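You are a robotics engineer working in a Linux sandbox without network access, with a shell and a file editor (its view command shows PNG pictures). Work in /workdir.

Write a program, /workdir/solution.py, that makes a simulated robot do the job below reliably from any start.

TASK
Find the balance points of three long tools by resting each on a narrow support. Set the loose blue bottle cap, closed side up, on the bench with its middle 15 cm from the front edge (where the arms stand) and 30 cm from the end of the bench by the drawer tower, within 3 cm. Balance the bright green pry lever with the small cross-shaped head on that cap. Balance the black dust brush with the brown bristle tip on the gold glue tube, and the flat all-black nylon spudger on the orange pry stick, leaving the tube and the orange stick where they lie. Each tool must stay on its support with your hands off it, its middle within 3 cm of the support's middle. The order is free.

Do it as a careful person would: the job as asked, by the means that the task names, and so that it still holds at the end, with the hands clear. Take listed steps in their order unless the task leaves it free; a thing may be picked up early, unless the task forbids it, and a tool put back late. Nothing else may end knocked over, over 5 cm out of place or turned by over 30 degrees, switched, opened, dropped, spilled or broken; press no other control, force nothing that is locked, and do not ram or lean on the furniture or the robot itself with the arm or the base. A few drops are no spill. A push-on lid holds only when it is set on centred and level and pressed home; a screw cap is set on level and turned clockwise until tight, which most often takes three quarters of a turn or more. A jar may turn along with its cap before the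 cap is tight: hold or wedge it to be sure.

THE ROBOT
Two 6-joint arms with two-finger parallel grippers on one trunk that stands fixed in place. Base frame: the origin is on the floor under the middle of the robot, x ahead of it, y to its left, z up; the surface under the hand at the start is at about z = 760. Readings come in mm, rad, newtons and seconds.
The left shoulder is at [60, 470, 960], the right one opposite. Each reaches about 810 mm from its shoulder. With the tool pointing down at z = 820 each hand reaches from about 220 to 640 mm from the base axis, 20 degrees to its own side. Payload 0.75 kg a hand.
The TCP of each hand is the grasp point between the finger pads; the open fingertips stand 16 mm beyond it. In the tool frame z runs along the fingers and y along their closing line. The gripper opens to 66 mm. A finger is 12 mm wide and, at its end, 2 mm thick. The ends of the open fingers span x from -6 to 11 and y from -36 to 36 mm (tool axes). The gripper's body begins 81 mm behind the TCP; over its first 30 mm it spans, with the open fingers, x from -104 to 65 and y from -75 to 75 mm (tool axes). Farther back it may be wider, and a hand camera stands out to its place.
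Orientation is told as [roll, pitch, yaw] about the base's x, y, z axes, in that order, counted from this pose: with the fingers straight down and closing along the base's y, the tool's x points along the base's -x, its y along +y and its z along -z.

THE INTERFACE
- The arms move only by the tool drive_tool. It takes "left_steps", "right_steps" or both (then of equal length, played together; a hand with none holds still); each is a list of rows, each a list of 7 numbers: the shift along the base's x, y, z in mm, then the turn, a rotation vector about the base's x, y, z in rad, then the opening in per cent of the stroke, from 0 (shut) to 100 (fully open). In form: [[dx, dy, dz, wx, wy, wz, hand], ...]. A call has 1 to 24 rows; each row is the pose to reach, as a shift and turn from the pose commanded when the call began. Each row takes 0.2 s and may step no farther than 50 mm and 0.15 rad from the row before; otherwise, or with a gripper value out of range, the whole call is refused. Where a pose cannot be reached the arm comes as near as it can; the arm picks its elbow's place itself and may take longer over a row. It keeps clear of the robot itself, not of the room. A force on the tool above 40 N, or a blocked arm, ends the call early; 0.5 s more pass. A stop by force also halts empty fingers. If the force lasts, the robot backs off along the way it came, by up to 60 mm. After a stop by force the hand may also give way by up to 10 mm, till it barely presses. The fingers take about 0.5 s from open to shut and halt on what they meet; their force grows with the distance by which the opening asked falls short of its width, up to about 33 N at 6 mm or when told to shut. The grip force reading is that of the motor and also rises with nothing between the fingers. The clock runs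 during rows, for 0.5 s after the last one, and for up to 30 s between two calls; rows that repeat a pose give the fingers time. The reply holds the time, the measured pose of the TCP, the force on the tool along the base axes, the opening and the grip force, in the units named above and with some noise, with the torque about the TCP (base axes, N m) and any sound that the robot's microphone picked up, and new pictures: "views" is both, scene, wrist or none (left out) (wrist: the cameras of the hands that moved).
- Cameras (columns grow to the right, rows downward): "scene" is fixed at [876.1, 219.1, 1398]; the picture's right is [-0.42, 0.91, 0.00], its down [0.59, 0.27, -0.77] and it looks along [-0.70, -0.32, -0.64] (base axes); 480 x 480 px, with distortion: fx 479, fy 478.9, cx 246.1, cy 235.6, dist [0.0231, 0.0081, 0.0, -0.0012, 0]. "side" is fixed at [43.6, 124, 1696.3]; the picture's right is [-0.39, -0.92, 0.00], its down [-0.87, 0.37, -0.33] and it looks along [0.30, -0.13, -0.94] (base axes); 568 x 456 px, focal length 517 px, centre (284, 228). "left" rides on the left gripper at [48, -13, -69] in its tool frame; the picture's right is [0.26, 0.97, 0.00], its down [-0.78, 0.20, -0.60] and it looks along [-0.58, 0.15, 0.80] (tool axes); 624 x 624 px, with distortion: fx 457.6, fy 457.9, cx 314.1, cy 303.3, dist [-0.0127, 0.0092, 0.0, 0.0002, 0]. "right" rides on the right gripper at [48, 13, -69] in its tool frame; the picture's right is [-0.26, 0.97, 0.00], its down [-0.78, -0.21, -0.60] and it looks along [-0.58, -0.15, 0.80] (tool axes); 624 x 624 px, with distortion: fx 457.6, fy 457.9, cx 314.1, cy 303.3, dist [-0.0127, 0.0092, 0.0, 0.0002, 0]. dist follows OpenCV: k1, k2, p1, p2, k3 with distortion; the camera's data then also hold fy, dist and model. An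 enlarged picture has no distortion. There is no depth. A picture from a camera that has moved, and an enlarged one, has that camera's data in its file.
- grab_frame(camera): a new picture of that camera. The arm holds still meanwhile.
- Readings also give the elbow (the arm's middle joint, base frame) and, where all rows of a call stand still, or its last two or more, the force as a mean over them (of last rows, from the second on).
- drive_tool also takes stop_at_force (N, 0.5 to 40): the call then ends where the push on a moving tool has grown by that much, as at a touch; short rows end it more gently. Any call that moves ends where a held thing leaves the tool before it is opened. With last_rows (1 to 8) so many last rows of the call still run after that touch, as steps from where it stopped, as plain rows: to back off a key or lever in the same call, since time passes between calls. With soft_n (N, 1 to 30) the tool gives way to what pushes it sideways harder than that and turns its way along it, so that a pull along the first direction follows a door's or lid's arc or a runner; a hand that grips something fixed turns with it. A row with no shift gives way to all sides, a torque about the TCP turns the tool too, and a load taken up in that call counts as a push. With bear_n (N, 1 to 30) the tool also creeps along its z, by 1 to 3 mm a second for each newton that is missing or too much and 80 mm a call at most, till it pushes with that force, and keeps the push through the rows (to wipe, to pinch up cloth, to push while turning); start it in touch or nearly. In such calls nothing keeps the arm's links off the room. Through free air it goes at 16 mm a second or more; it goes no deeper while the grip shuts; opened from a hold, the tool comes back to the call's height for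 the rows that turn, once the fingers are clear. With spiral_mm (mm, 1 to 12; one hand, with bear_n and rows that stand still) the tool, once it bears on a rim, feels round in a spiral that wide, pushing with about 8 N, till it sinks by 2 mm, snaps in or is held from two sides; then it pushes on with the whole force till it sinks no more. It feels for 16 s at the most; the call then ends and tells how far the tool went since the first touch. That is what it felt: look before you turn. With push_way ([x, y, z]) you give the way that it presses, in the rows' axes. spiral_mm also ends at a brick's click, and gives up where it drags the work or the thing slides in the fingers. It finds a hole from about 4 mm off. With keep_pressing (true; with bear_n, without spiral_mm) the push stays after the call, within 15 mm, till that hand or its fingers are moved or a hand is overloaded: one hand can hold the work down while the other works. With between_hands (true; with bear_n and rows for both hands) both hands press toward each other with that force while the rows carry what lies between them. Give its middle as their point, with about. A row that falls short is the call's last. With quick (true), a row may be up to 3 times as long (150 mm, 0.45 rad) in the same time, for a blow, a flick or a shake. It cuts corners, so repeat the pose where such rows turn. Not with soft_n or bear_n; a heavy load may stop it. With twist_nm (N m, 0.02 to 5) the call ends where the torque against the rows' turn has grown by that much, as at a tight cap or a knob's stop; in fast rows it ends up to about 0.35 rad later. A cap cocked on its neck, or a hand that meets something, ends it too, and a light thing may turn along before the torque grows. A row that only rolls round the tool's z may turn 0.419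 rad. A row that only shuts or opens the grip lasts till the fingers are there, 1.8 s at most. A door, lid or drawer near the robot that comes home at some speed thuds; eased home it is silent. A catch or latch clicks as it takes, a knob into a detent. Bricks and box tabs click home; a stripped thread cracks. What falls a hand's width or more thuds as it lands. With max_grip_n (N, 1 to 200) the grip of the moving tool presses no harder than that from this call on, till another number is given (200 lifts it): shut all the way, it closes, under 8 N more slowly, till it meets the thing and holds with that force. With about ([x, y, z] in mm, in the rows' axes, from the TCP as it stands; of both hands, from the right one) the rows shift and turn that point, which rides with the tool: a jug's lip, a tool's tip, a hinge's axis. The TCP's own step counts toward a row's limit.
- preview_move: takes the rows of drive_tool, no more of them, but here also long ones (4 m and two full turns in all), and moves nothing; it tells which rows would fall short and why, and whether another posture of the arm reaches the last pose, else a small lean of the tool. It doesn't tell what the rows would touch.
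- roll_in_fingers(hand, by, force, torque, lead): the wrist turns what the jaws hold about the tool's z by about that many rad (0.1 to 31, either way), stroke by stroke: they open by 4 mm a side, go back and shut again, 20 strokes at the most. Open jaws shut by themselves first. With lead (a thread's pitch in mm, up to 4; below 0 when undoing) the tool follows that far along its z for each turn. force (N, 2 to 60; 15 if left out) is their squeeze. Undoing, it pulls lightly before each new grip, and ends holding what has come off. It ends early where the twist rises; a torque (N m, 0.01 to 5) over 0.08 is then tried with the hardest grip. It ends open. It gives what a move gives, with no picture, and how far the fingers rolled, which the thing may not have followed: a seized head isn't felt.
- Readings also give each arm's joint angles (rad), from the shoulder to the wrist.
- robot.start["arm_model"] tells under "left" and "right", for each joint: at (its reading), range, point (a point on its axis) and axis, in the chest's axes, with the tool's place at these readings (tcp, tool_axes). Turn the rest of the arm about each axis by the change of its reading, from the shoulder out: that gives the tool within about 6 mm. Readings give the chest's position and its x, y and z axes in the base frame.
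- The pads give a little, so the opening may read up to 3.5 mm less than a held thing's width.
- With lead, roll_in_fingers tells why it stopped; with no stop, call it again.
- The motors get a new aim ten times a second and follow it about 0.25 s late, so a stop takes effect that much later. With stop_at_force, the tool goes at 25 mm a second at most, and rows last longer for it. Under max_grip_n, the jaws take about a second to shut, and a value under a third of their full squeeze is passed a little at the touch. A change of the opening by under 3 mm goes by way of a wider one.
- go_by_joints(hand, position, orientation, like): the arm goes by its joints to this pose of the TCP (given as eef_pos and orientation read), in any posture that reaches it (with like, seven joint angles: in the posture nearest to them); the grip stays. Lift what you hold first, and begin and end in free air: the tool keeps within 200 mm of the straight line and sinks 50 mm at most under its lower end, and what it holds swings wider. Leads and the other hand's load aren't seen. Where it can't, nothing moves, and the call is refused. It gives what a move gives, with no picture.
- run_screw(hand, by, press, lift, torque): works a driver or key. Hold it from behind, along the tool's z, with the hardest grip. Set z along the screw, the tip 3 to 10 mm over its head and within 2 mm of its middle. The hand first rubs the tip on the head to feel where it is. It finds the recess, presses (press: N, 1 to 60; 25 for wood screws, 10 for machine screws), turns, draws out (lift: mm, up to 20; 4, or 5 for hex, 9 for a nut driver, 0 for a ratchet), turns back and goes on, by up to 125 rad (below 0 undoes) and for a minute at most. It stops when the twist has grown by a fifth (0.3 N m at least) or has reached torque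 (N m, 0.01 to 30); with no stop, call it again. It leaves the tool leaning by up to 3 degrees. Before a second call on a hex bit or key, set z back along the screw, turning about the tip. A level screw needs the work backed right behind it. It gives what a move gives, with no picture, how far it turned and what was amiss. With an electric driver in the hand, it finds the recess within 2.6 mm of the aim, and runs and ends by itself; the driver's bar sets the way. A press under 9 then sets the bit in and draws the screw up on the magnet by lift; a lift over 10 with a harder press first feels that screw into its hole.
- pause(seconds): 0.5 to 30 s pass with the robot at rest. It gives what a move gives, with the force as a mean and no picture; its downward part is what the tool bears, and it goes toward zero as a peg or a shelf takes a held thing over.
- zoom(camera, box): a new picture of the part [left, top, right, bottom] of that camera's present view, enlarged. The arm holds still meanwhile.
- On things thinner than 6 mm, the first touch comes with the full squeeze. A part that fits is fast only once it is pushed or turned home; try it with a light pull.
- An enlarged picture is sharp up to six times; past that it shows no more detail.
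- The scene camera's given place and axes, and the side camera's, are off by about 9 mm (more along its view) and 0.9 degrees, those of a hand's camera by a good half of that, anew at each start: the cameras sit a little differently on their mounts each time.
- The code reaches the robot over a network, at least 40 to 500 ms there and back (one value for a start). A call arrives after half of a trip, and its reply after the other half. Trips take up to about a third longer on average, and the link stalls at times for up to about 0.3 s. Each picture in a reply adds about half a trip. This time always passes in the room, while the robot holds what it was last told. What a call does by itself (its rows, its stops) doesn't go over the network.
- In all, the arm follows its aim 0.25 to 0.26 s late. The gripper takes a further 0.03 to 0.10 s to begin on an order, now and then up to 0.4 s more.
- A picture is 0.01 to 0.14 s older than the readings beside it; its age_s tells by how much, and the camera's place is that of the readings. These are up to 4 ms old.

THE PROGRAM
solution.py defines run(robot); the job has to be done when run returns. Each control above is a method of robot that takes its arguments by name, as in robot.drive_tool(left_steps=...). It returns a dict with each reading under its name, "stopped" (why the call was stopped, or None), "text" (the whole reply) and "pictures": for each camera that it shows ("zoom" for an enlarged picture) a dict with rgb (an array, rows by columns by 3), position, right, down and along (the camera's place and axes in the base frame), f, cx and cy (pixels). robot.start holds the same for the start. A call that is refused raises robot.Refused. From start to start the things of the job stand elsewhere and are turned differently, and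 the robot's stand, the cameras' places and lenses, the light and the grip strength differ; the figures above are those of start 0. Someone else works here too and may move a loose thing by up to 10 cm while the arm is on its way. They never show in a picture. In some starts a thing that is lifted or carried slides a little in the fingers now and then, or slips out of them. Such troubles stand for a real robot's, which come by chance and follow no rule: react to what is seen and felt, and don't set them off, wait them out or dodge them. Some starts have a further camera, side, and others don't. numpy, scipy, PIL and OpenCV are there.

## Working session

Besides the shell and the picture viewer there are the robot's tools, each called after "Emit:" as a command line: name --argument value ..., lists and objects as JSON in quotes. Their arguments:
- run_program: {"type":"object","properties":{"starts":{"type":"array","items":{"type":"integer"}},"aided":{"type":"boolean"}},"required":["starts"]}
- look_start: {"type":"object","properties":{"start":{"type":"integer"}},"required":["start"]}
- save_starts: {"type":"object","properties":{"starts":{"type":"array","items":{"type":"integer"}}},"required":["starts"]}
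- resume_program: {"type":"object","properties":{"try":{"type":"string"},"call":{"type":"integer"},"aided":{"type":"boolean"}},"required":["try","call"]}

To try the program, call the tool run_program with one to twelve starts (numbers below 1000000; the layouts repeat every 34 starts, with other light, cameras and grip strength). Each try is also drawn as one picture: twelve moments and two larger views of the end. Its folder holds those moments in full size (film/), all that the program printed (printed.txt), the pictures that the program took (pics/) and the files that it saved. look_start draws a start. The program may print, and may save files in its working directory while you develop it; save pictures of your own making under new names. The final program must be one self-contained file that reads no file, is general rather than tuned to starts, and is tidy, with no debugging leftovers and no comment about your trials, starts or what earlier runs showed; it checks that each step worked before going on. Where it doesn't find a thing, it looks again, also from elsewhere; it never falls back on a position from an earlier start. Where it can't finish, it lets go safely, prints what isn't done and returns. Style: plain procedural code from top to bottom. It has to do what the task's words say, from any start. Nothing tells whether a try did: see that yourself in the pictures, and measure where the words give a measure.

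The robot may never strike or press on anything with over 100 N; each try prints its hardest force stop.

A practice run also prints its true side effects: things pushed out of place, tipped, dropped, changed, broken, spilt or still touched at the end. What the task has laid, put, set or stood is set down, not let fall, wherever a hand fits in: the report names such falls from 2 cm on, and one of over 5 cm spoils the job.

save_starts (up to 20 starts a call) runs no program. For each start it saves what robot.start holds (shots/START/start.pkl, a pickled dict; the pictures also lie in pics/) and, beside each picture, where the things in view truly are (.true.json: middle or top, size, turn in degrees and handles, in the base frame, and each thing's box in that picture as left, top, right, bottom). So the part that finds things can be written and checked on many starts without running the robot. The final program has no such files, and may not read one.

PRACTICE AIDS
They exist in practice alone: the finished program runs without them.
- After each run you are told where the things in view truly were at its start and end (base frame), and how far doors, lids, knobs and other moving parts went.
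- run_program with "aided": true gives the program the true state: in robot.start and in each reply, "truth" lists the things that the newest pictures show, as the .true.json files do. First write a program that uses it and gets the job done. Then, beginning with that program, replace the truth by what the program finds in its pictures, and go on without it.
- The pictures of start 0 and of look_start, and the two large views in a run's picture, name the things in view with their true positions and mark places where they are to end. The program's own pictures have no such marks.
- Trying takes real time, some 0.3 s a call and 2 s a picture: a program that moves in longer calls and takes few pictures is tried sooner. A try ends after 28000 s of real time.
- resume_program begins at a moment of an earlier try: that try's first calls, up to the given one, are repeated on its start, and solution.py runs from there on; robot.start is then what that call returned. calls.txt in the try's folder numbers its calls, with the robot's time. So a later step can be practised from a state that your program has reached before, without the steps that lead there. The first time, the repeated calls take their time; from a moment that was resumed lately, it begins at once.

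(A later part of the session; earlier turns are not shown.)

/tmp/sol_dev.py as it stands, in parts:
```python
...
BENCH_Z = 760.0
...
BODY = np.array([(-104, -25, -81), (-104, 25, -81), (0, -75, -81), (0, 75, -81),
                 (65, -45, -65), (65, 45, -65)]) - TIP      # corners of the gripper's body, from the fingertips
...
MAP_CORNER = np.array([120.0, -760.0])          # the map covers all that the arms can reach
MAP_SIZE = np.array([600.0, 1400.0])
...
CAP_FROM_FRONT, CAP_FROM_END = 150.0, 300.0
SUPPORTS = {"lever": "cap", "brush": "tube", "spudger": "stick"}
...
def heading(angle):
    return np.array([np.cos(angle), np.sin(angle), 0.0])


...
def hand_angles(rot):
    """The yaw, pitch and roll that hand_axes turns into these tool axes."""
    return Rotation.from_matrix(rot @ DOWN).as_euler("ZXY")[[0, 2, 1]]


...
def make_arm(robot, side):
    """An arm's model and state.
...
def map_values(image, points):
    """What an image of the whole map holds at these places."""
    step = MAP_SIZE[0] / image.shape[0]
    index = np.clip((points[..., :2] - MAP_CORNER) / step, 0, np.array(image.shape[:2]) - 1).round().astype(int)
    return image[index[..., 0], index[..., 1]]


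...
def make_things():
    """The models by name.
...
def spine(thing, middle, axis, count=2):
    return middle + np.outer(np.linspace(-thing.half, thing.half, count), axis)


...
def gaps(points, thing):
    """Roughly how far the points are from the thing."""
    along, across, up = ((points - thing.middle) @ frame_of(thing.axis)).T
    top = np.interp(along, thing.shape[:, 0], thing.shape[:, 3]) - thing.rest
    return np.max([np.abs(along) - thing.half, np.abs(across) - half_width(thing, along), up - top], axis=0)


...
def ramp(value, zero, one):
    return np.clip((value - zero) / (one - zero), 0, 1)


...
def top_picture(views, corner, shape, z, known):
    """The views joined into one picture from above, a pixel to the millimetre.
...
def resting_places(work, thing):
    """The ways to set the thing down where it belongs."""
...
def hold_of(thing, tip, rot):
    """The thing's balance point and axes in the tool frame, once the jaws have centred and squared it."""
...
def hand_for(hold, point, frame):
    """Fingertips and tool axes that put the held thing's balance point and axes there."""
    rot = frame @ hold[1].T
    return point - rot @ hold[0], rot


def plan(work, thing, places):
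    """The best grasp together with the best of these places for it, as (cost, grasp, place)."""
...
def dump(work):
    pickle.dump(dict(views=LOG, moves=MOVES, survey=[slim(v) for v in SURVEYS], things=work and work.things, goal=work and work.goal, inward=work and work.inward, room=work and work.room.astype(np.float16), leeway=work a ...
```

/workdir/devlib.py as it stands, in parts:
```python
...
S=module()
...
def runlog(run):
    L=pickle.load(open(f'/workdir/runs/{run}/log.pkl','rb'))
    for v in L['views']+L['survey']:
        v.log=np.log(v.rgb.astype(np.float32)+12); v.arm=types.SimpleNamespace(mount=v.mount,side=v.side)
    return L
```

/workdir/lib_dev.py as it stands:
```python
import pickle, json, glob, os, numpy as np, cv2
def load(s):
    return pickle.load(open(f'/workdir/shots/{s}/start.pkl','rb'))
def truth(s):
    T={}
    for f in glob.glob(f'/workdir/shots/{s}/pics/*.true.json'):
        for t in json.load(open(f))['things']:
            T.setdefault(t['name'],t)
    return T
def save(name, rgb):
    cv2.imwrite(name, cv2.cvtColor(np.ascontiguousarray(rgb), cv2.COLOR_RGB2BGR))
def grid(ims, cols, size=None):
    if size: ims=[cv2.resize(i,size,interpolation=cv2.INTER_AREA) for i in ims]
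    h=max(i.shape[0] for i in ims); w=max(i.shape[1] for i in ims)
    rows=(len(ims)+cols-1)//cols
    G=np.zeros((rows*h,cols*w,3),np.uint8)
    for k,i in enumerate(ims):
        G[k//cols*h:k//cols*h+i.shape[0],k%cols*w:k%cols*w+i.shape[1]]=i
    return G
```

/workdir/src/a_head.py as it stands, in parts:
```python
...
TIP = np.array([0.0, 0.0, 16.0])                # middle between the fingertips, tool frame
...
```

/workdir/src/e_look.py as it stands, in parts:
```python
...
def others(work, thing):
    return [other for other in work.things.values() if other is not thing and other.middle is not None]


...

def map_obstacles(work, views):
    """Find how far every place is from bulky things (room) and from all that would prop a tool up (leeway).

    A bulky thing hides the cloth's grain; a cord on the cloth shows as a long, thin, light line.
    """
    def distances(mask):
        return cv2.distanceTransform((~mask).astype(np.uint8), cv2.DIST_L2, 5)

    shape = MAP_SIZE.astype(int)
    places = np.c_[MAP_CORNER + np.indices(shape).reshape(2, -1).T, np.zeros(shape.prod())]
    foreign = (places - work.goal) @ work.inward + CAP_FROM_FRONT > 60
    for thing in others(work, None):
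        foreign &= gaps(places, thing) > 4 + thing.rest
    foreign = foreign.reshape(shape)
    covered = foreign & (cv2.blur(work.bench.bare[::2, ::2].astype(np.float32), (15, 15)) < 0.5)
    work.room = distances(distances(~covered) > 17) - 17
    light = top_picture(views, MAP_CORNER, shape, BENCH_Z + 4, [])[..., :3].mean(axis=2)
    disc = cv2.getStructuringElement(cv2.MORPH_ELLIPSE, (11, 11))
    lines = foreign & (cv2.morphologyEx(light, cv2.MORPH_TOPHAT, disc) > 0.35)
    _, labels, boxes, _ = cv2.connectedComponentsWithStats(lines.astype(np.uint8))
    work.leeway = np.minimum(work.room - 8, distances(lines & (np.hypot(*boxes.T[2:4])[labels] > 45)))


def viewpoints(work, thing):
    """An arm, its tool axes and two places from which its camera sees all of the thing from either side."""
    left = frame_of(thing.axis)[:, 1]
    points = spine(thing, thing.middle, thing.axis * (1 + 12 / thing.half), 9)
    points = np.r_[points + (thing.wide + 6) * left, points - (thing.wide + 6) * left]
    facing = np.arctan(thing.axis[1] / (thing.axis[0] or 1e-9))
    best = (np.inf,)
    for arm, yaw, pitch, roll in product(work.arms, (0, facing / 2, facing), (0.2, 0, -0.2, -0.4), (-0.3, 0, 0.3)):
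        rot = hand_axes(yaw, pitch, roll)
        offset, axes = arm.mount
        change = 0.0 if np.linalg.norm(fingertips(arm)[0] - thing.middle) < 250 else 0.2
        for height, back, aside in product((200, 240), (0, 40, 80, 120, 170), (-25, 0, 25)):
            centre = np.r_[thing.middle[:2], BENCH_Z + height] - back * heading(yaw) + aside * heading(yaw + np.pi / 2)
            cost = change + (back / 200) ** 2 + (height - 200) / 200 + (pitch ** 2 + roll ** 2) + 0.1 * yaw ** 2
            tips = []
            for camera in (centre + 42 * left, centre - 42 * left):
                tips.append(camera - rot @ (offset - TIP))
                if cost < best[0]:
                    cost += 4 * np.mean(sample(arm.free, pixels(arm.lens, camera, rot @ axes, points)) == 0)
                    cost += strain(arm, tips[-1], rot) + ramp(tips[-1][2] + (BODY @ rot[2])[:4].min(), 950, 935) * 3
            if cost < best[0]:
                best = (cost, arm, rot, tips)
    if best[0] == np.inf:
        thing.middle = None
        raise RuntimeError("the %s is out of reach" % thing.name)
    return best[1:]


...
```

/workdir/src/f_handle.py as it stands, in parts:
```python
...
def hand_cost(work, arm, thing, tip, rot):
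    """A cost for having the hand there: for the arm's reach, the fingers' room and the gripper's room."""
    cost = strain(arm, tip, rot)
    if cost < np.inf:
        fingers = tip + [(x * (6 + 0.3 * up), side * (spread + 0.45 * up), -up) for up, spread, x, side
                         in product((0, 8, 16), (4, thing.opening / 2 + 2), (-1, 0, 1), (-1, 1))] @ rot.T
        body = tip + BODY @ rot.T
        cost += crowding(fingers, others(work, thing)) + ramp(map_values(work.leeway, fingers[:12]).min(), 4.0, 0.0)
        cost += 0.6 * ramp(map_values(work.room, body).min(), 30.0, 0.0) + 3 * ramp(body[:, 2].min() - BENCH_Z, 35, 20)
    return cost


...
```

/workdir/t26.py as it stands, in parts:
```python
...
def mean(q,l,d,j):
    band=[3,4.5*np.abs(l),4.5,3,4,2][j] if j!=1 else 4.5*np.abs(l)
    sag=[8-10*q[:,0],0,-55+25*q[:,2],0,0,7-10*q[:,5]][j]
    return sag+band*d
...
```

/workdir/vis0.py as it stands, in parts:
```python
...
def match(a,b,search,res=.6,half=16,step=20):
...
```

View /workdir/v/show.png

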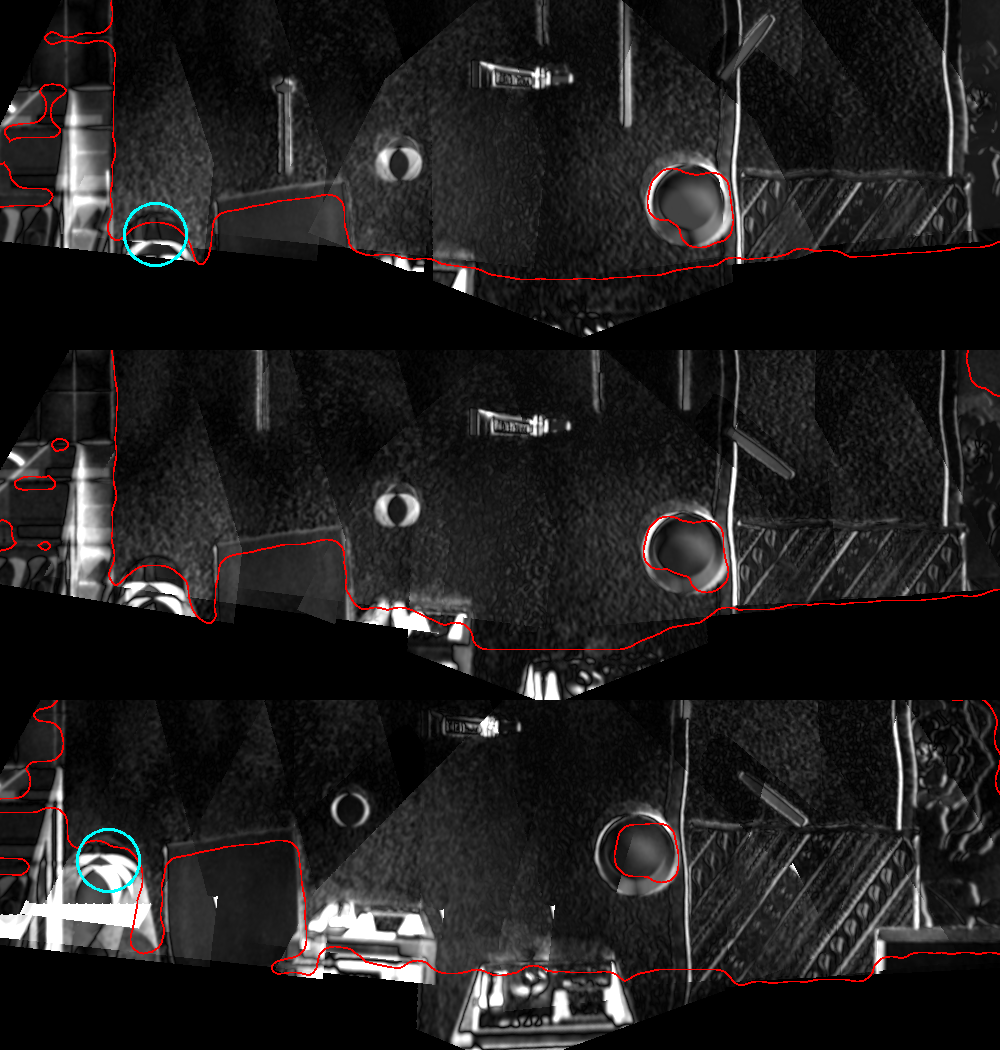

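```bash
cd /workdir; cat > t51.py <<'E'
# cache per-run maps and things for offline planning
from devlib import *
import types,re,sys,os
runs=[r for r in sorted(os.listdir('runs')) if r[:3] in ('022','023','024','026')]
for run in runs:
    out=f'/tmp/w_{run}.pkl'
    if os.path.exists(out): continue
    try: L=runlog(run)
    except Exception as e: print(run,e); continue
    if 'bare' not in L or L['bare'] is None: print(run,'nobare'); continue
    things={}
    for l in open(f'runs/{run}/trace.txt'):
        m=re.match(r'rough (\w+) \S+ (.*)',l)
        if m and m.group(1) not in things and m.group(2)!='None': things[m.group(1)]=eval(m.group(2))
    V=L['survey'][-10:]
    for v in V: del v.log
    goal=L.get('goal'); inward=L.get('inward')
    if goal is None:
        for l in open(f'runs/{run}/trace.txt'):
            m=re.match(r'bench .* (\S+) goal (.*)',l)
            if m: goal=np.array(eval(m.group(2))); inward=S.heading(np.radians(float(m.group(1))))
    pickle.dump(dict(V=V,bare=L['bare'],things=things,goal=goal,inward=inward),open(out,'wb')); del L
E
time python t51.py; ls /tmp/w_*.pkl | wc -l; sed -n 1,60p src/d_things.py
```

```text
40


# ---------------------------------------------------------------- the things

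def make_thing(name, shape, parts, section="box", bands=(), **handling):
    """A thing's model along its own axis.

    shape: (place, half width, bottom, top) from end to end, as it lies.  parts: (from, to, half width,
    colour, weight), the stripes to know it by.  section: "box", "round", or "top" where only the top face
    shows clearly.  bands: places where its colour changes.  handling: what differs from HANDLING.
    """
    shape = np.array(shape, float)
    rest = shape[:, 3].max() / 2
    rim = np.r_[shape, shape[::-1] * [1, -1, 1, 1], shape[:1]]
    edges = [(a, b, section == "top") for a, b in zip(rim, rim[1:])]
    for place in bands:
        cut = np.array([np.interp(place, shape[:, 0], column) for column in shape.T])
        edges.append((cut * [1, 0.5, 1, 1], cut * [1, -0.5, 1, 1], True))
    outline = []
    for a, b, on_top in edges:
        count = int(np.ceil(np.linalg.norm((b - a)[:2]) / (1.0 if a[0] == b[0] else 3.0) - 1e-6))
        for part in (np.arange(count) + 0.5) / max(count, 1):
            s, t, bottom, top = a + part * (b - a)
            radius = min((top - bottom) / 2, abs(t)) if section == "round" and a[0] != b[0] else 0.0
            outline.append([s, t, *unit([a[1] - b[1], b[0] - a[0]]), (top if on_top else bottom) - rest, top - rest,
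                            radius])
    white = np.array([any(start < point[0] < end and colour == "white" and weight > 0
                          for start, end, _, colour, weight in parts) for point in outline])
    return SimpleNamespace(name=name, shape=shape, parts=parts, section=section, outline=np.array(outline), white=white,
                           half=shape[-1, 0], wide=shape[:, 1].max(), rest=rest, middle=None, axis=None,
                           failed=[], votes=0, done=False, **{**HANDLING, **handling})


def make_things():
    """The models by name.

    The tube's top is a sloping ridge, so its seats run aslant over its flanks, along their level lines.
    """
    circle = np.linspace(np.pi, 0, 17)
    things = [
        make_thing("lever",
                   [(-49, 0.3, 1, 4), (-44, 3.5, 1, 4), (-41, 9.5, 1, 4), (-35.5, 8, 1, 4), (-34, 3.3, 1, 4),
                    (-33, 3.3, 0, 5), (49, 3.4, 0, 5)],
                   [(-32, 48, 3.4, "green", 0.7), (-42, -34, 8.5, "green", 0.3), (52, 64, 3.4, "green", -0.3)],
                   balance=-4.0, nudge=4.0),
        make_thing("cap", [(16 * np.cos(angle), 16 * np.sin(angle), 0, 16) for angle in circle],
                   [(-10, 10, 15, "blue", 1.0), (-34, -22, 15, "blue", -0.5), (22, 34, 15, "blue", -0.5)],
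                   seats=[((0, 0, 16), UP, yaw, None, 0.0) for yaw in np.arange(12) * np.pi / 12],
                   rating=0.1, opening=54.0),
        make_thing("stick",
                   [(-40, 3.5, 0, 3), (-38, 4.2, 0, 3), (-20, 5.4, 0, 3), (20, 5.4, 0, 3), (38, 4.2, 0, 3),
                    (40, 3.5, 0, 3)],
                   [(-38, 38, 5, "orange", 1.0), (-54, -42, 5, "orange", -0.3), (42, 54, 5, "orange", -0.3)],
                   seats=[((along, 0, 3), UP, np.pi / 2 + skew, None, abs(skew) + skew ** 2 + abs(along) / 30)
                          for along in (-16, -8, 0, 8, 16) for skew in np.arange(-15, 15) * np.pi / 30],
                   rating=0.15),
        make_thing("tube",
                   [(-49, 13.5, 0.5, 2), (-41.5, 13.4, 0, 2.7), (-33, 13, 0, 5), (-16, 11.9, 0, 11),
                    (-2, 10.9, 0, 14.7), (9, 10.2, 0, 16.4), (23.5, 9.3, 0, 18), (27.7, 6.1, 3, 15),
                    (35.5, 5.9, 3, 15), (37.5, 4.9, 4, 14), (49, 4.4, 4.5, 13.3)],
real	0m8.504s
user	0m3.732s
sys	0m4.267s
```

```bash
cd /workdir; rm -rf src_bak26; cp -r src src_bak26; python - <<'E'
import re
p='src/e_look.py'; s=open(p).read()
old=s[s.index('def map_obstacles'):s.index('def viewpoints')]
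new='''def map_obstacles(work, views):
    """Find how far every place is from bulky things (room), from those that may be tall (headroom), and from all
    that would prop a tool up (leeway).

    A bulky thing hides the cloth's grain, and a tall one hides it as far as the pictures reach.  A cord on the
    cloth shows as a long, thin, light line.
    """
    def distances(mask):
        return cv2.distanceTransform((~mask).astype(np.uint8), cv2.DIST_L2, 5)

    shape = MAP_SIZE.astype(int)
    places = np.c_[MAP_CORNER + np.indices(shape).reshape(2, -1).T, np.zeros(shape.prod())]
    foreign = (places - work.goal) @ work.inward + CAP_FROM_FRONT > 60
    for thing in others(work, None):
        foreign &= gaps(places, thing) > 4 + thing.rest
    foreign = foreign.reshape(shape)
    covered = foreign & (cv2.blur(work.bench.bare[::2, ::2].astype(np.float32), (15, 15)) < 0.5)
    bulky = distances(~covered) > 17
    _, labels = cv2.connectedComponents(bulky.astype(np.uint8))
    tall = bulky & np.isin(labels, labels[-1])
    work.room, work.headroom = distances(bulky) - 17, distances(tall) - distances(~tall) - 17
    light = top_picture(views, MAP_CORNER, shape, BENCH_Z + 4, [])[..., :3].mean(axis=2)
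    disc = cv2.getStructuringElement(cv2.MORPH_ELLIPSE, (11, 11))
    lines = foreign & (cv2.morphologyEx(light, cv2.MORPH_TOPHAT, disc) > 0.35)
    _, labels, boxes, _ = cv2.connectedComponentsWithStats(lines.astype(np.uint8))
    work.leeway = np.minimum(work.room - 8, distances(lines & (np.hypot(*boxes.T[2:4])[labels] > 45)))


'''
open(p,'w').write(s.replace(old,new))
E
cat > t52.py <<'E'
# headroom under the body for native plans
from devlib import *
import types,os,sys
def world(run):
    D=pickle.load(open(f'/tmp/w_{run}.pkl','rb')); s=int(run.split('start')[1])
    for v in D['V']: v.log=np.log(v.rgb.astype(np.float32)+12)
    rb=types.SimpleNamespace(start=load(s%34))
    w=types.SimpleNamespace(arms=[S.make_arm(rb,'left'),S.make_arm(rb,'right')],things=S.make_things(),goal=D['goal'],inward=D['inward'],
        bench=types.SimpleNamespace(bare=np.unpackbits(D['bare']).reshape(1200,2800).astype(bool)))
    for n,(c,a) in D['things'].items(): w.things[n].middle=np.array(c); w.things[n].axis=S.heading(np.radians(a)); w.things[n].middle[2]=760+w.things[n].rest
    S.map_obstacles(w,D['V']); return w,truth(s%34),D
RUNS=sorted(f[7:-4] for f in glob.glob('/tmp/w_*.pkl'))
if __name__=='__main__':
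  for run in RUNS:
    w,T,D=world(run); out=[]
    for n in ('brush','spudger','cap','lever'):
        t=w.things[n]
        if t.middle is None or (n in S.SUPPORTS and w.things[S.SUPPORTS[n]].middle is None): continue
        c,g,p=S.plan(w,t,S.resting_places(w,t))
        if g is None: out.append(n+' none'); continue
        tip,rot=S.hand_for(S.hold_of(t,g.tip,g.rot),p.point,p.frame)
        h=[S.map_values(w.headroom,a+S.BODY@b.T).min() for a,b in ((g.tip,g.rot),(tip,rot))]
        out.append('%s %.1f p%.2f h%d/%d'%(n[:2],c,S.hand_angles(g.rot)[1],*h))
        t.middle=p.point-t.balance*p.frame[:,0]; t.axis=p.frame[:,0]
    print(run[4:],' | '.join(out),flush=True)
E
time python t52.py
```

```text
start104 br 1.8 p-0.30 h216/177 | sp 0.1 p0.00 h110/88 | ca 0.1 p0.00 h54/158 | le 0.0 p0.00 h38/132
start106 br 2.1 p-0.42 h162/157 | sp 5.4 p0.00 h201/80 | ca 0.0 p0.00 h32/93 | le 0.0 p0.00 h42/69
start107 br 2.0 p-0.42 h141/137 | sp 0.2 p0.00 h95/57 | ca 0.0 p0.00 h30/70 | le 0.1 p0.00 h27/52
start108 br 3.3 p-0.42 h178/135 | sp 0.1 p0.00 h130/157 | ca 0.3 p0.00 h21/97 | le 0.1 p0.00 h28/50
start111 br 2.0 p-0.42 h234/138 | sp 0.3 p0.00 h161/86 | ca 0.1 p0.00 h33/69 | le 0.0 p0.00 h68/50
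start112 br 1.9 p-0.30 h257/161 | sp 0.5 p0.00 h224/145 | ca 0.0 p0.00 h53/161 | le 0.6 p0.00 h76/131
start113 br 3.4 p-0.42 h258/135 | sp 0.7 p0.00 h205/68 | ca 0.1 p0.00 h26/69 | le 0.0 p0.00 h99/51
start114 br 1.2 p0.00 h180/67 | sp 0.2 p0.00 h207/89 | ca 0.3 p0.00 h19/94 | le 0.0 p0.00 h46/55
start115 br 2.5 p-0.42 h214/146 | sp 0.7 p0.00 h77/95 | ca 0.1 p0.00 h32/126 | le 0.6 p0.00 h-8/80
start116 br 1.9 p-0.42 h136/136 | sp 0.1 p0.00 h89/26 | ca 0.1 p0.00 h49/129 | le 0.1 p0.00 h28/82
start117 br 2.2 p-0.42 h223/135 | sp 0.1 p0.00 h207/165 | ca 0.2 p0.00 h25/68 | le 0.4 p0.00 h12/51
start118 br 1.8 p-0.30 h256/129 | sp 0.5 p0.00 h210/99 | ca 0.3 p-0.15 h30/119 | le 0.0 p0.00 h37/95
start114 br 1.2 p0.00 h180/66 | sp 0.2 p0.00 h207/98 | ca 0.3 p0.00 h18/95 | le 0.0 p0.00 h46/56
start119 br 1.8 p-0.15 h215/202 | sp 0.1 p0.00 h76/117 | ca 0.1 p0.00 h76/166 | le 0.0 p0.00 h155/153
start120 brush none | sp 0.0 p0.00 h192/96 | ca 0.1 p0.00 h35/127 | le 0.4 p0.00 h55/87
start121 br 1.9 p-0.42 h124/226 | sp 0.0 p0.00 h222/123 | ca 0.0 p0.00 h85/168 | le 0.0 p0.00 h63/150
start122 br 1.0 p0.15 h172/74 | sp 0.2 p0.00 h129/151 | ca 0.2 p0.00 h29/133 | le 0.6 p0.00 h69/89
start123 br 1.8 p-0.15 h153/166 | sp 0.1 p0.00 h217/139 | ca 0.0 p0.00 h54/150 | le 0.0 p0.00 h85/133
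start128 br 2.0 p-0.30 h207/159 | sp 1.8 p0.00 h143/71 | ca 0.0 p0.00 h40/148 | le 0.0 p0.00 h62/118
start133 brush none | sp 2.3 p0.00 h228/105 | ca 0.1 p0.00 h56/168 | le 0.6 p0.00 h58/138
start140 br 2.1 p-0.42 h171/174 | sp 5.2 p0.00 h272/121 | ca 0.0 p0.00 h50/160 | le 0.0 p0.00 h52/130
start149 br 2.5 p-0.42 h244/187 | sp 0.7 p0.00 h132/93 | ca 0.0 p0.00 h52/164 | le 0.6 p0.00 h63/134
start124 br 1.0 p0.15 h205/71 | sp 0.1 p0.00 h154/117 | ca 0.0 p0.00 h34/82 | le 0.0 p0.00 h103/61
start125 br 1.3 p0.00 h209/73 | sp 0.0 p0.00 h124/225 | ca 0.3 p0.00 h20/98 | le 0.1 p0.00 h28/51
start127 br 1.0 p0.15 h174/64 | sp 0.2 p0.00 h141/78 | ca 0.4 p0.00 h21/98 | le 0.5 p-0.15 h23/59
start129 br 2.0 p-0.42 h127/135 | sp 0.1 p0.00 h127/112 | ca 0.0 p0.00 h31/70 | le 0.0 p0.00 h41/53
start130 br 1.8 p-0.30 h216/131 | sp 0.1 p0.00 h105/198 | ca 0.1 p0.00 h33/69 | le 0.6 p0.00 h-46/50
start131 br 1.8 p-0.00 h204/73 | sp 0.0 p0.00 h231/111 | ca 0.0 p0.00 h38/71 | le 0.5 p-0.15 h20/62
start132 br 1.2 p0.15 h172/79 | sp 0.3 p0.00 h127/192 | ca 0.0 p0.00 h31/108 | le 0.5 p-0.15 h19/82
start134 br 2.0 p-0.42 h216/189 | sp 0.2 p0.00 h115/103 | ca 0.3 p0.00 h67/176 | le 0.6 p0.00 h33/146
start135 br 2.3 p-0.42 h87/138 | sp 0.0 p0.00 h175/31 | ca 0.3 p0.00 h40/144 | le 0.0 p0.00 h134/82
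start174 br 2.1 p-0.42 h159/140 | sp 5.8 p0.00 h259/72 | ca 0.1 p0.00 h53/134 | le 0.0 p0.00 h48/91
start240 br 1.8 p-0.30 h214/129 | sp 0.5 p0.00 h103/11 | ca 0.1 p0.00 h32/71 | le 0.0 p0.00 h35/54
start243 br 2.0 p-0.42 h160/143 | sp 0.2 p0.00 h154/157 | ca 0.1 p0.00 h30/117 | le 0.1 p0.00 h27/71
start249 br 3.4 p-0.42 h258/175 | sp 0.3 p0.00 h187/49 | ca 0.0 p0.00 h44/134 | le 0.0 p0.00 h93/121
start251 br 2.5 p-0.42 h212/209 | sp 0.7 p0.00 h74/99 | ca 0.0 p0.00 h107/206 | le 0.0 p0.00 h117/182
start254 br 1.8 p-0.30 h267/125 | sp 0.4 p0.00 h215/122 | ca 0.4 p0.00 h20/96 | le 0.0 p0.00 h31/49
start258 br 1.0 p0.15 h189/115 | sp 0.2 p0.00 h138/148 | ca 0.1 p0.00 h48/158 | le 0.6 p-0.15 h95/143
start264 br 2.0 p-0.30 h225/133 | sp 1.8 p0.00 h160/73 | ca 0.0 p0.00 h33/69 | le 0.0 p0.00 h64/52
start269 brush none | sp 1.7 p0.00 h216/121 | ca 0.3 p-0.15 h32/80 | le 0.6 p0.00 h-6/49
real	0m53.190s
user	1m1.242s
sys	0m2.613s
```

```bash
cd /workdir; cat > t53.py <<'E'
from t52 import *
ims=[]
for run in sys.argv[1:]:
    w,T,D=world(run)
    pic=S.top_picture(D['V'],S.MAP_CORNER,S.MAP_SIZE.astype(int),760.,[])
    im=np.clip(np.exp(pic[...,:3])-12,0,255).astype(np.uint8).copy()
    im[(np.abs(w.headroom)<1)]=(255,0,0); im[(np.abs(w.headroom-30)<0.7)]=(255,255,0)
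    if 'water bottle' in T:
        b=T['water bottle']; c=np.array(b['centre'][:2])-S.MAP_CORNER
        cv2.circle(im,(int(c[1]),int(c[0])),int(b['size'][0]/2),(0,255,255),2)
    for n in ('cap','lever'):
        t=w.things[n]; c,g,p=S.plan(w,t,S.resting_places(w,t))
        for q in (g.tip+S.BODY@g.rot.T)[:,:2]-S.MAP_CORNER: cv2.circle(im,(int(q[1]),int(q[0])),3,(255,0,255) if n=='cap' else (0,255,0),-1)
        t.middle=p.point-t.balance*p.frame[:,0]; t.axis=p.frame[:,0]
    ims.append(im[120:560,200:750])
save('v/show.png',grid(ims,2,(550,440)))
E
python t53.py 024_start130 022_start115 026_start269 022_start117; python - <<'E'
from PIL import Image
im=Image.open('/workdir/start0/pics/000_scene.png'); im2=Image.open('/workdir/start0/pics/000_side.png')
o=Image.new('RGB',(1100,480)); o.paste(im,(0,0)); o.paste(im2,(490,0)); o.save('/workdir/v/sc.png')
E
```

```text
(no output)
```

View /workdir/v/show.png

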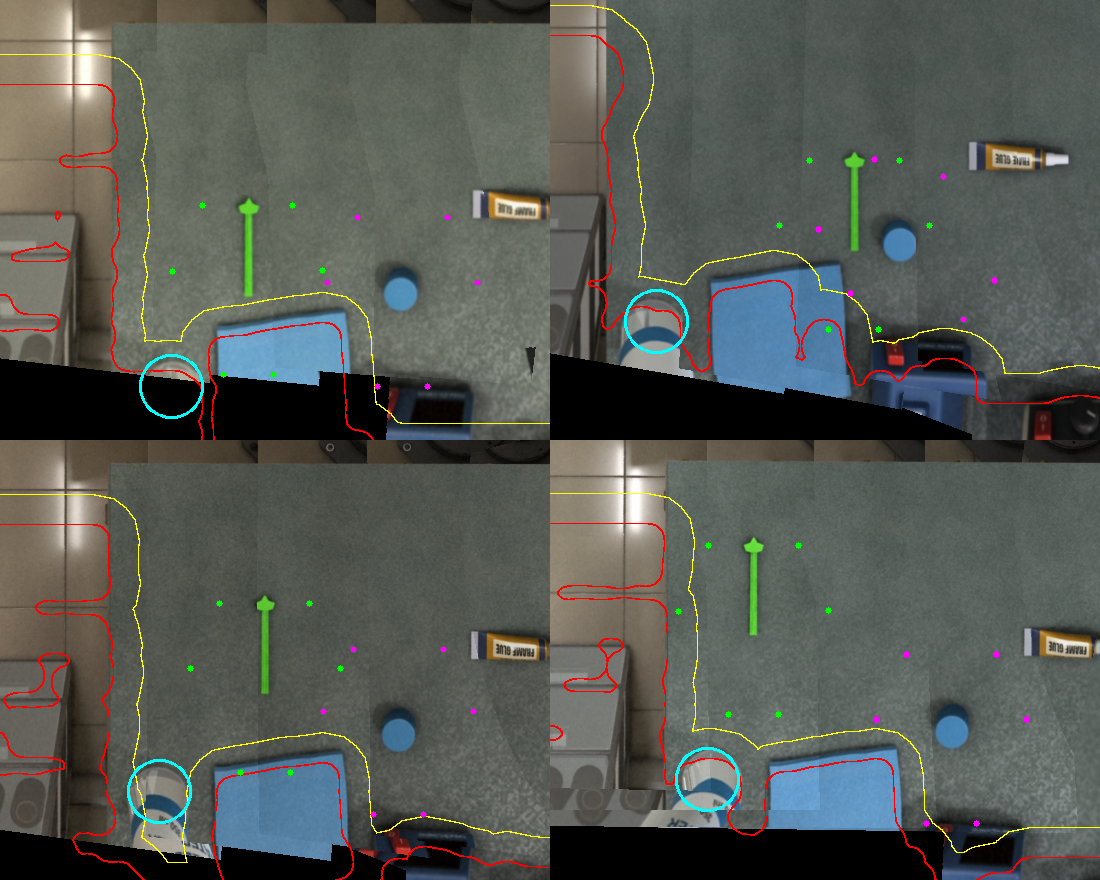

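View /workdir/v/sc.png

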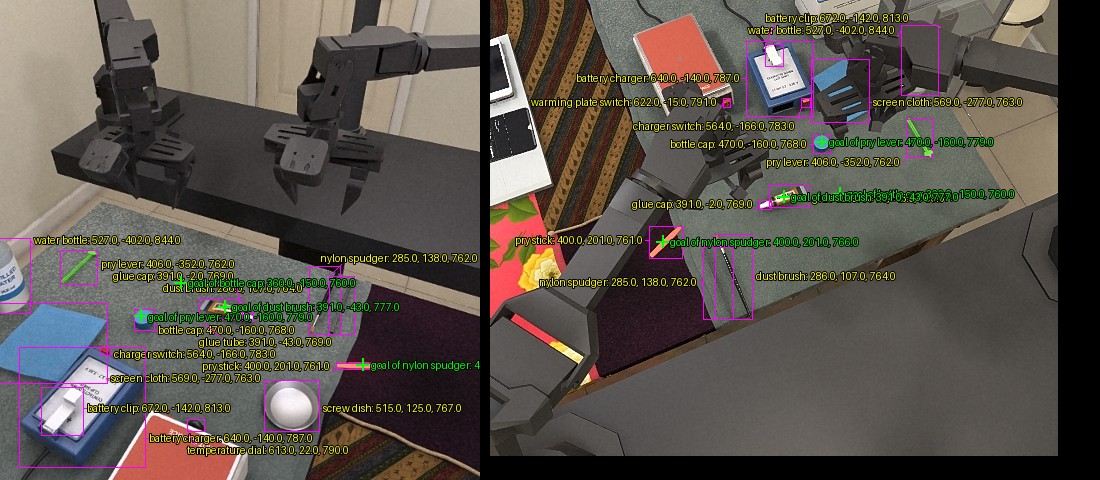

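```bash
cd /workdir; python - <<'E'
p='src/f_handle.py'; s=open(p).read()
old="""        cost += 0.6 * ramp(map_values(work.room, body).min(), 30.0, 0.0) + 3 * ramp(body[:, 2].min() - BENCH_Z, 35, 20)
"""
new=old+"""        cost += max(0.0, 35.0 - map_values(work.headroom, body).min()) / 12
"""
assert old in s; open(p,'w').write(s.replace(old,new))
p='src/a_head.py'; s=open(p).read()
old=s[s.index('BODY = '):s.index('DOWN = ')]
new='''BODY = np.array([(x, side * y, z) for x, y, z in ((-104, 25, -81), (-55, 45, -81), (0, 75, -81), (65, 45, -65))
                 for side in (-1, 1)]) - TIP    # rim of the gripper's body, from the fingertips
'''
open(p,'w').write(s.replace(old,new))
p='src/e_look.py'; s=open(p).read()
assert '(BODY @ rot[2])[:4]' in s
open(p,'w').write(s.replace('(BODY @ rot[2])[:4]','(BODY @ rot[2])[:6]'))
E
cat > t54.py <<'E'
from t52 import *
rng=np.random.default_rng(1)
dense=np.array([(x,s*y,z) for x,y,z in ((-104,0,-81),(-104,27,-81),(-80,30,-81),(-55,45,-81),(-30,75,-81),(0,75,-81),(30,75,-81),(65,45,-65)) for s in (-1,1)])-S.TIP
for run in [r for r in RUNS if r[:3]!='026']:
    w,T,D=world(run)
    if 'water bottle' not in T or w.things['lever'].middle is None: continue
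    b=np.array(T['water bottle']['centre'][:2]); t=w.things['lever']; m0=t.middle.copy()
    if np.linalg.norm(m0[:2]-b)>190: continue
    w.things['cap'].middle=w.goal+8*S.UP
    res=[]
    for k in range(40):
        t.middle=m0+rng.uniform(30,100)*S.heading(rng.uniform(0,6.3)); t.axis=S.heading(np.pi+rng.uniform(-.7,.7))
        foot=S.spine(t,t.middle,t.axis,20)
        if np.linalg.norm(foot[:,:2]-b,axis=1).min()<50 or np.linalg.norm(t.middle[:2]-b)>140 or S.map_values(w.room,foot).min()<10: continue
        if len(res)>=4: break
        try: arm,rot,tips=S.viewpoints(w,t)
        except RuntimeError: res.append('noview'); continue
        f=min(np.linalg.norm((tip+rot@[0,s*y,-u])[:2]-b)-31 for tip in tips for s in (-1,1) for y,u in ((36,0),(55,45)))
        pl=S.resting_places(w,t); c,g,p=S.plan(w,t,pl)
        if g is None: res.append('noplan'); continue
        body=g.tip+dense@g.rot.T
        res.append('d%d f%d c%.1f p%.2f b%d'%(np.linalg.norm(t.middle[:2]-b),f,c,S.hand_angles(g.rot)[1],(np.linalg.norm(body[:,:2]-b,axis=1)-31).min()))
    print(run[4:],' | '.join(res),flush=True)
E
time python t54.py
```

```text
Traceback (most recent call last):
  File "/workdir/t54.py", line 16, in <module>
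    try: arm,rot,tips=S.viewpoints(w,t)
                      ~~~~~~~~~~~~^^^^^
  File "/tmp/sol_dev.py", line 953, in viewpoints
    offset, axes = arm.mount
    ^^^^^^^^^^^^
TypeError: cannot unpack non-iterable NoneType object

real	0m3.378s
user	0m4.669s
sys	0m0.553s
```

```bash
cd /workdir; python t52.py | awk -F'|' '{split($1,a," "); print a[1] "|" $2 "|" $3 "|" $4}' | head -32
```

```text
start104| sp 0.1 p0.00 h110/88 | ca 0.3 p0.00 h66/164 | le 0.0 p0.00 h38/132
start106| sp 5.4 p0.00 h201/80 | ca 0.0 p0.00 h36/107 | le 0.0 p0.00 h42/69
start107| sp 0.3 p0.00 h95/57 | ca 0.7 p-0.15 h30/96 | le 0.3 p-0.15 h43/62
start108| sp 0.1 p0.00 h130/157 | ca 0.9 p-0.42 h34/107 | le 0.3 p-0.15 h43/59
start111| sp 0.3 p0.00 h161/86 | ca 0.8 p-0.15 h29/94 | le 0.0 p0.00 h68/50
start112| sp 0.5 p0.00 h224/145 | ca 0.3 p0.00 h49/155 | le 0.6 p0.00 h76/131
start113| sp 0.7 p0.00 h205/68 | ca 0.8 p-0.15 h29/95 | le 0.0 p0.00 h99/51
start114| sp 0.2 p0.00 h207/89 | ca 1.0 p-0.42 h34/104 | le 0.0 p0.00 h46/55
start115| sp 0.7 p0.00 h77/95 | ca 0.1 p0.00 h38/133 | le 0.9 p-0.42 h38/121
start116| sp 0.2 p0.00 h117/51 | ca 0.1 p0.00 h39/129 | le 0.3 p-0.15 h44/97
start117| sp 0.1 p0.00 h207/165 | ca 0.9 p-0.15 h28/95 | le 1.9 p-0.15 h29/86
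start118| sp 0.5 p0.00 h210/99 | ca 0.3 p0.00 h47/132 | le 0.0 p0.00 h37/95
start114| sp 0.2 p0.00 h207/98 | ca 0.9 p-0.42 h35/105 | le 0.0 p0.00 h46/56
start119| sp 0.1 p0.00 h76/117 | ca 0.1 p0.00 h76/166 | le 0.0 p0.00 h155/153
start120| sp 0.0 p0.00 h192/96 | ca 0.3 p0.00 h56/167 | le 0.5 p0.00 h46/97
start121| sp 0.0 p0.00 h222/123 | ca 0.0 p0.00 h85/168 | le 0.0 p0.00 h63/150
start122| sp 0.2 p0.00 h129/151 | ca 0.2 p0.00 h45/149 | le 0.6 p0.00 h62/89
start123| sp 0.1 p0.00 h217/139 | ca 0.0 p0.00 h54/150 | le 0.0 p0.00 h85/133
start128| sp 1.8 p0.00 h143/71 | ca 0.0 p0.00 h40/148 | le 0.0 p0.00 h62/118
start133| sp 2.3 p0.00 h228/105 | ca 0.3 p0.00 h63/171 | le 0.6 p0.00 h58/138
start140| sp 5.2 p0.00 h272/121 | ca 0.1 p0.00 h50/162 | le 0.0 p0.00 h52/130
start149| sp 0.7 p0.00 h132/93 | ca 0.3 p0.00 h55/167 | le 0.6 p0.00 h63/134
start124| sp 0.1 p0.00 h154/117 | ca 0.4 p0.00 h33/100 | le 0.0 p0.00 h103/61
start125| sp 0.0 p0.00 h124/225 | ca 0.9 p-0.42 h35/108 | le 0.3 p-0.15 h44/61
start127| sp 0.2 p0.00 h141/78 | ca 0.9 p-0.42 h35/108 | le 0.6 p-0.30 h41/72
start129| sp 0.1 p0.00 h127/112 | ca 0.8 p-0.15 h29/96 | le 0.0 p0.00 h41/53
start130| sp 0.1 p0.00 h105/198 | ca 0.7 p-0.15 h30/95 | le 2.2 p-0.55 h26/110
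start131| sp 0.0 p0.00 h231/111 | ca 0.7 p-0.15 h30/97 | le 0.6 p-0.30 h37/73
start132| sp 0.3 p0.00 h127/192 | ca 0.3 p0.00 h31/108 | le 1.0 p-0.30 h30/95
start134| sp 0.2 p0.00 h115/103 | ca 0.3 p0.00 h65/177 | le 0.9 p-0.15 h36/162
start135| sp 0.2 p0.00 h221/73 | ca 0.3 p0.00 h40/144 | le 0.0 p0.00 h134/82
start174| sp 5.8 p0.00 h259/72 | ca 0.1 p0.00 h42/134 | le 0.0 p0.00 h48/91
```

```bash
cd /workdir; sed -i 's/max(0.0, 35.0 - map_values(work.headroom/max(0.0, 30.0 - map_values(work.headroom/' src/f_handle.py
python - <<'E'
s=open('t52.py').read()
s=s.replace("    S.map_obstacles(w,D['V'])","""    for a in w.arms:
        v=[v for v in D['V'] if v.side==a.side][0]; a.mount,a.lens,a.free=v.mount,v.lens,v.free
    S.map_obstacles(w,D['V'])""")
open('t52.py','w').write(s)
E
time python t54.py;  python t52.py | awk -F'|' '{split($1,a," "); print a[1] "|" $3 "|" $4}' | head -32 | grep 'p-'
```

```text
start112 d136 f94 c0.6 p0.00 b37 | d126 f77 c0.4 p0.00 b26
start120 d86 f32 c2.0 p0.00 b10 | d95 f66 c5.4 p0.15 b-7 | d105 f100 c0.8 p-0.15 b22 | d125 f19 c0.9 p0.00 b21
start122 d101 f47 c1.4 p0.00 b16 | d125 f120 c0.5 p0.00 b17 | d117 f57 c0.9 p0.00 b28 | d122 f91 c2.7 p0.00 b17
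start133 d119 f88 c4.8 p0.15 b-10 | d98 f81 c1.4 p-0.30 b31 | d129 f63 c4.5 p0.15 b20 | d112 f86 c1.2 p-0.30 b37
start130 d136 f120 c0.9 p-0.30 b60 | d101 f91 c3.3 p0.00 b-8 | d103 f63 c5.1 p0.15 b-2 | d121 f88 c3.6 p0.00 b8
start132 d109 f106 c0.6 p-0.15 b17 | d102 f91 c0.7 p-0.15 b17 | d74 f20 c3.1 p-0.15 b0 | d98 f18 c3.7 p0.00 b10
start134 d103 f89 c0.8 p-0.15 b17 | d129 f111 c1.0 p0.00 b25 | d135 f19 c0.9 p0.00 b29 | d54 f66 c3.9 p-0.15 b-13
start107| ca 0.3 p-0.15 h30/96 | le 0.3 p-0.15 h43/62
start108| ca 0.5 p-0.15 h28/94 | le 0.2 p0.00 h28/50
start111| ca 0.3 p-0.15 h29/94 | le 0.0 p0.00 h68/50
start113| ca 0.4 p-0.15 h29/95 | le 0.0 p0.00 h99/51
start114| ca 0.9 p-0.42 h34/104 | le 0.0 p0.00 h46/55
start115| ca 0.1 p0.00 h32/126 | le 0.9 p-0.42 h38/121
start117| ca 0.5 p-0.15 h28/95 | le 1.5 p-0.15 h29/86
start114| ca 0.9 p-0.42 h35/105 | le 0.0 p0.00 h46/56
start125| ca 0.5 p-0.15 h29/96 | le 0.2 p0.00 h28/51
start127| ca 0.8 p-0.30 h28/96 | le 0.6 p-0.30 h41/72
start129| ca 0.4 p-0.15 h29/96 | le 0.0 p0.00 h41/53
start130| ca 0.3 p-0.15 h30/95 | le 1.8 p-0.55 h26/110
start131| ca 0.3 p-0.15 h30/97 | le 0.6 p-0.30 h37/73
start132| ca 0.0 p0.00 h31/108 | le 0.6 p-0.30 h30/95
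real	0m21.623s
user	0m28.289s
sys	0m1.798s
```

```bash
cd /workdir; grep -n "headroom" src/*.py | cut -c1-170; python - <<'E'
s=open('t54.py').read()
s=s.replace("for run in [r","ims=[]\nfor run in [r")
s=s.replace("        res.append('d%d f%d c","""        if (np.linalg.norm(body[:,:2]-b,axis=1)-31).min()<8:
            pic=S.top_picture(D['V'],S.MAP_CORNER,S.MAP_SIZE.astype(int),760.,[])
            im=np.clip(np.exp(pic[...,:3])-12,0,255).astype(np.uint8).copy()
            im[(np.abs(w.headroom)<1)]=(255,0,0); im[(np.abs(w.headroom-30)<0.7)]=(255,255,0)
            px=lambda q:(int(q[1]-S.MAP_CORNER[1]),int(q[0]-S.MAP_CORNER[0]))
            cv2.circle(im,px(b),31,(0,255,255),2); cv2.line(im,px(foot[0]),px(foot[-1]),(255,0,255),4)
            for q in g.tip+S.BODY@g.rot.T: cv2.circle(im,px(q),3,(255,255,255),-1)
            cv2.circle(im,px(g.tip),4,(255,128,0),-1); ims.append(im[220:580,220:580])
        res.append('d%d f%d c""")
s+="\nsave('v/show.png',grid(ims,3,(360,360)))\n"
open('t54.py','w').write(s)
E
python t54.py | cut -c1-140
```

```text
src/e_look.py:141:    """Find how far every place is from bulky things (room), from those that may be tall (headroom), and from all
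src/e_look.py:160:    work.room, work.headroom = distances(bulky) - 17, distances(tall) - distances(~tall) - 17
src/f_handle.py:23:        cost += max(0.0, 30.0 - map_values(work.headroom, body).min()) / 12
start112 d136 f94 c0.6 p0.00 b37 | d126 f77 c0.4 p0.00 b26
start120 d86 f32 c2.0 p0.00 b10 | d95 f66 c5.4 p0.15 b-7 | d105 f100 c0.8 p-0.15 b22 | d125 f19 c0.9 p0.00 b21
start122 d101 f47 c1.4 p0.00 b16 | d125 f120 c0.5 p0.00 b17 | d117 f57 c0.9 p0.00 b28 | d122 f91 c2.7 p0.00 b17
start133 d119 f88 c4.8 p0.15 b-10 | d98 f81 c1.4 p-0.30 b31 | d129 f63 c4.5 p0.15 b20 | d112 f86 c1.2 p-0.30 b37
start130 d136 f120 c0.9 p-0.30 b60 | d101 f91 c3.3 p0.00 b-8 | d103 f63 c5.1 p0.15 b-2 | d121 f88 c3.6 p0.00 b8
start132 d109 f106 c0.6 p-0.15 b17 | d102 f91 c0.7 p-0.15 b17 | d74 f20 c3.1 p-0.15 b0 | d98 f18 c3.7 p0.00 b10
start134 d103 f89 c0.8 p-0.15 b17 | d129 f111 c1.0 p0.00 b25 | d135 f19 c0.9 p0.00 b29 | d54 f66 c3.9 p-0.15 b-13
```

View /workdir/v/show.png

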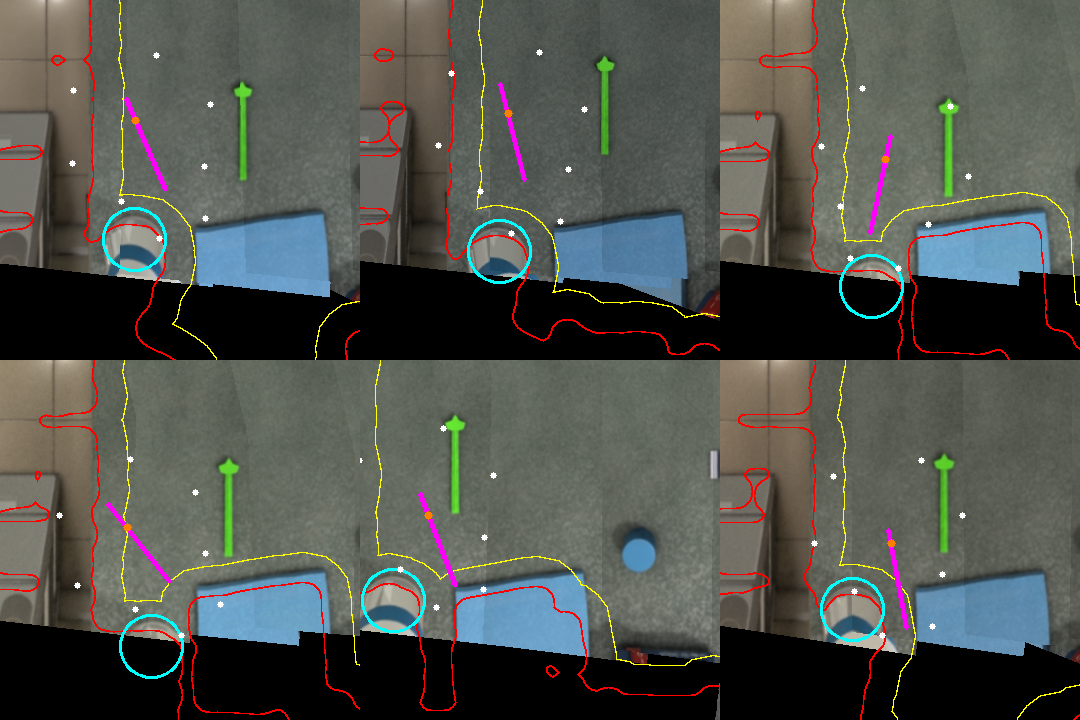

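```bash
cd /workdir; python - <<'E'
p='src/f_handle.py'; s=open(p).read()
old="cost += max(0.0, 30.0 - map_values(work.headroom, body).min()) / 12"
new="cost += np.maximum(30.0 - map_values(work.headroom, body), 0.0).sum() / 15"
assert old in s; open(p,'w').write(s.replace(old,new))
E
sed -i 's/if len(res)>=4: break/if len(res)>=7: break/; s/for k in range(40)/for k in range(80)/' t54.py; python t54.py | sed 's/ f[0-9-]* c/ c/g' | cut -c1-170;  python t52.py | awk -F'|' '{split($1,a," "); print a[1] "|" $3 "|" $4}' | head -32 | grep 'p-'
```

```text
start112 d136 c0.6 p0.00 b37 | d126 c0.4 p0.00 b26 | d115 c0.9 p0.00 b11 | d101 c1.3 p0.00 b14 | d125 c0.7 p0.00 b25 | d115 c0.9 p0.00 b24 | d138 c0.7 p0.00 b37
start120 d121 c5.5 p0.00 b10 | d116 c0.4 p0.00 b15 | d126 c0.7 p0.00 b41 | d127 c0.9 p0.00 b25 | d107 c4.3 p-0.42 b56 | d93 c5.9 p0.15 b-16 | d93 c1.1 p-0.42 b23
start122 d129 c0.9 p0.00 b16 | d110 c0.9 p0.00 b26 | d129 c2.1 p0.15 b43 | d121 c2.2 p0.00 b20 | d128 c0.3 p0.00 b20 | d131 c1.3 p0.00 b21 | d126 c1.0 p0.00 b23
start133 d123 c0.6 p0.00 b18 | d118 c1.0 p-0.15 b29 | d93 c1.7 p0.00 b0 | d138 c0.9 p0.00 b27 | d137 c2.7 p0.15 b31 | d96 c2.4 p0.15 b-2 | d135 c0.3 p0.00 b26
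start130 d128 c4.1 p-0.30 b56 | d108 c5.6 p-0.55 b65 | d137 c3.9 p-0.15 b46 | d127 c3.6 p-0.42 b65 | d117 c5.1 p-0.42 b58 | d116 c4.1 p-0.30 b50 | d99 c2.4 p-0.55 b66
start132 d104 c0.7 p-0.15 b15 | d135 c1.2 p-0.42 b41 | d112 c1.2 p-0.42 b44 | d122 c1.0 p-0.30 b36 | d139 c0.4 p0.00 b40 | d89 c2.7 p-0.55 b45 | d112 c1.0 p-0.30 b39
start134 d111 c4.2 p-0.00 b10 | d111 c1.1 p-0.15 b22 | d102 c2.2 p-0.42 b51 | d137 c1.1 p-0.30 b71 | d114 c0.7 p-0.15 b31 | d86 c5.3 p0.00 b9 | d94 c5.4 p-0.15 b13
start107| ca 0.3 p-0.15 h30/96 | le 0.3 p0.00 h27/52
start108| ca 0.5 p-0.15 h28/94 | le 0.2 p0.00 h28/50
start111| ca 0.3 p-0.15 h29/94 | le 0.0 p0.00 h68/50
start113| ca 0.4 p-0.15 h29/95 | le 0.0 p0.00 h99/51
start114| ca 0.9 p-0.42 h34/104 | le 0.0 p0.00 h46/55
start115| ca 0.1 p0.00 h32/126 | le 0.9 p-0.42 h38/121
start117| ca 0.4 p-0.15 h28/95 | le 1.4 p-0.15 h21/86
start114| ca 0.9 p-0.30 h27/101 | le 0.0 p0.00 h46/56
start125| ca 0.5 p-0.15 h29/96 | le 0.2 p0.00 h28/51
start127| ca 0.7 p-0.30 h28/96 | le 0.6 p-0.30 h41/72
start129| ca 0.4 p-0.15 h29/96 | le 0.0 p0.00 h41/53
start130| ca 0.3 p-0.15 h30/95 | le 1.7 p-0.55 h26/110
start131| ca 0.3 p-0.15 h30/97 | le 0.6 p-0.30 h37/73
start132| ca 0.0 p0.00 h31/108 | le 0.6 p-0.30 h30/95
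```

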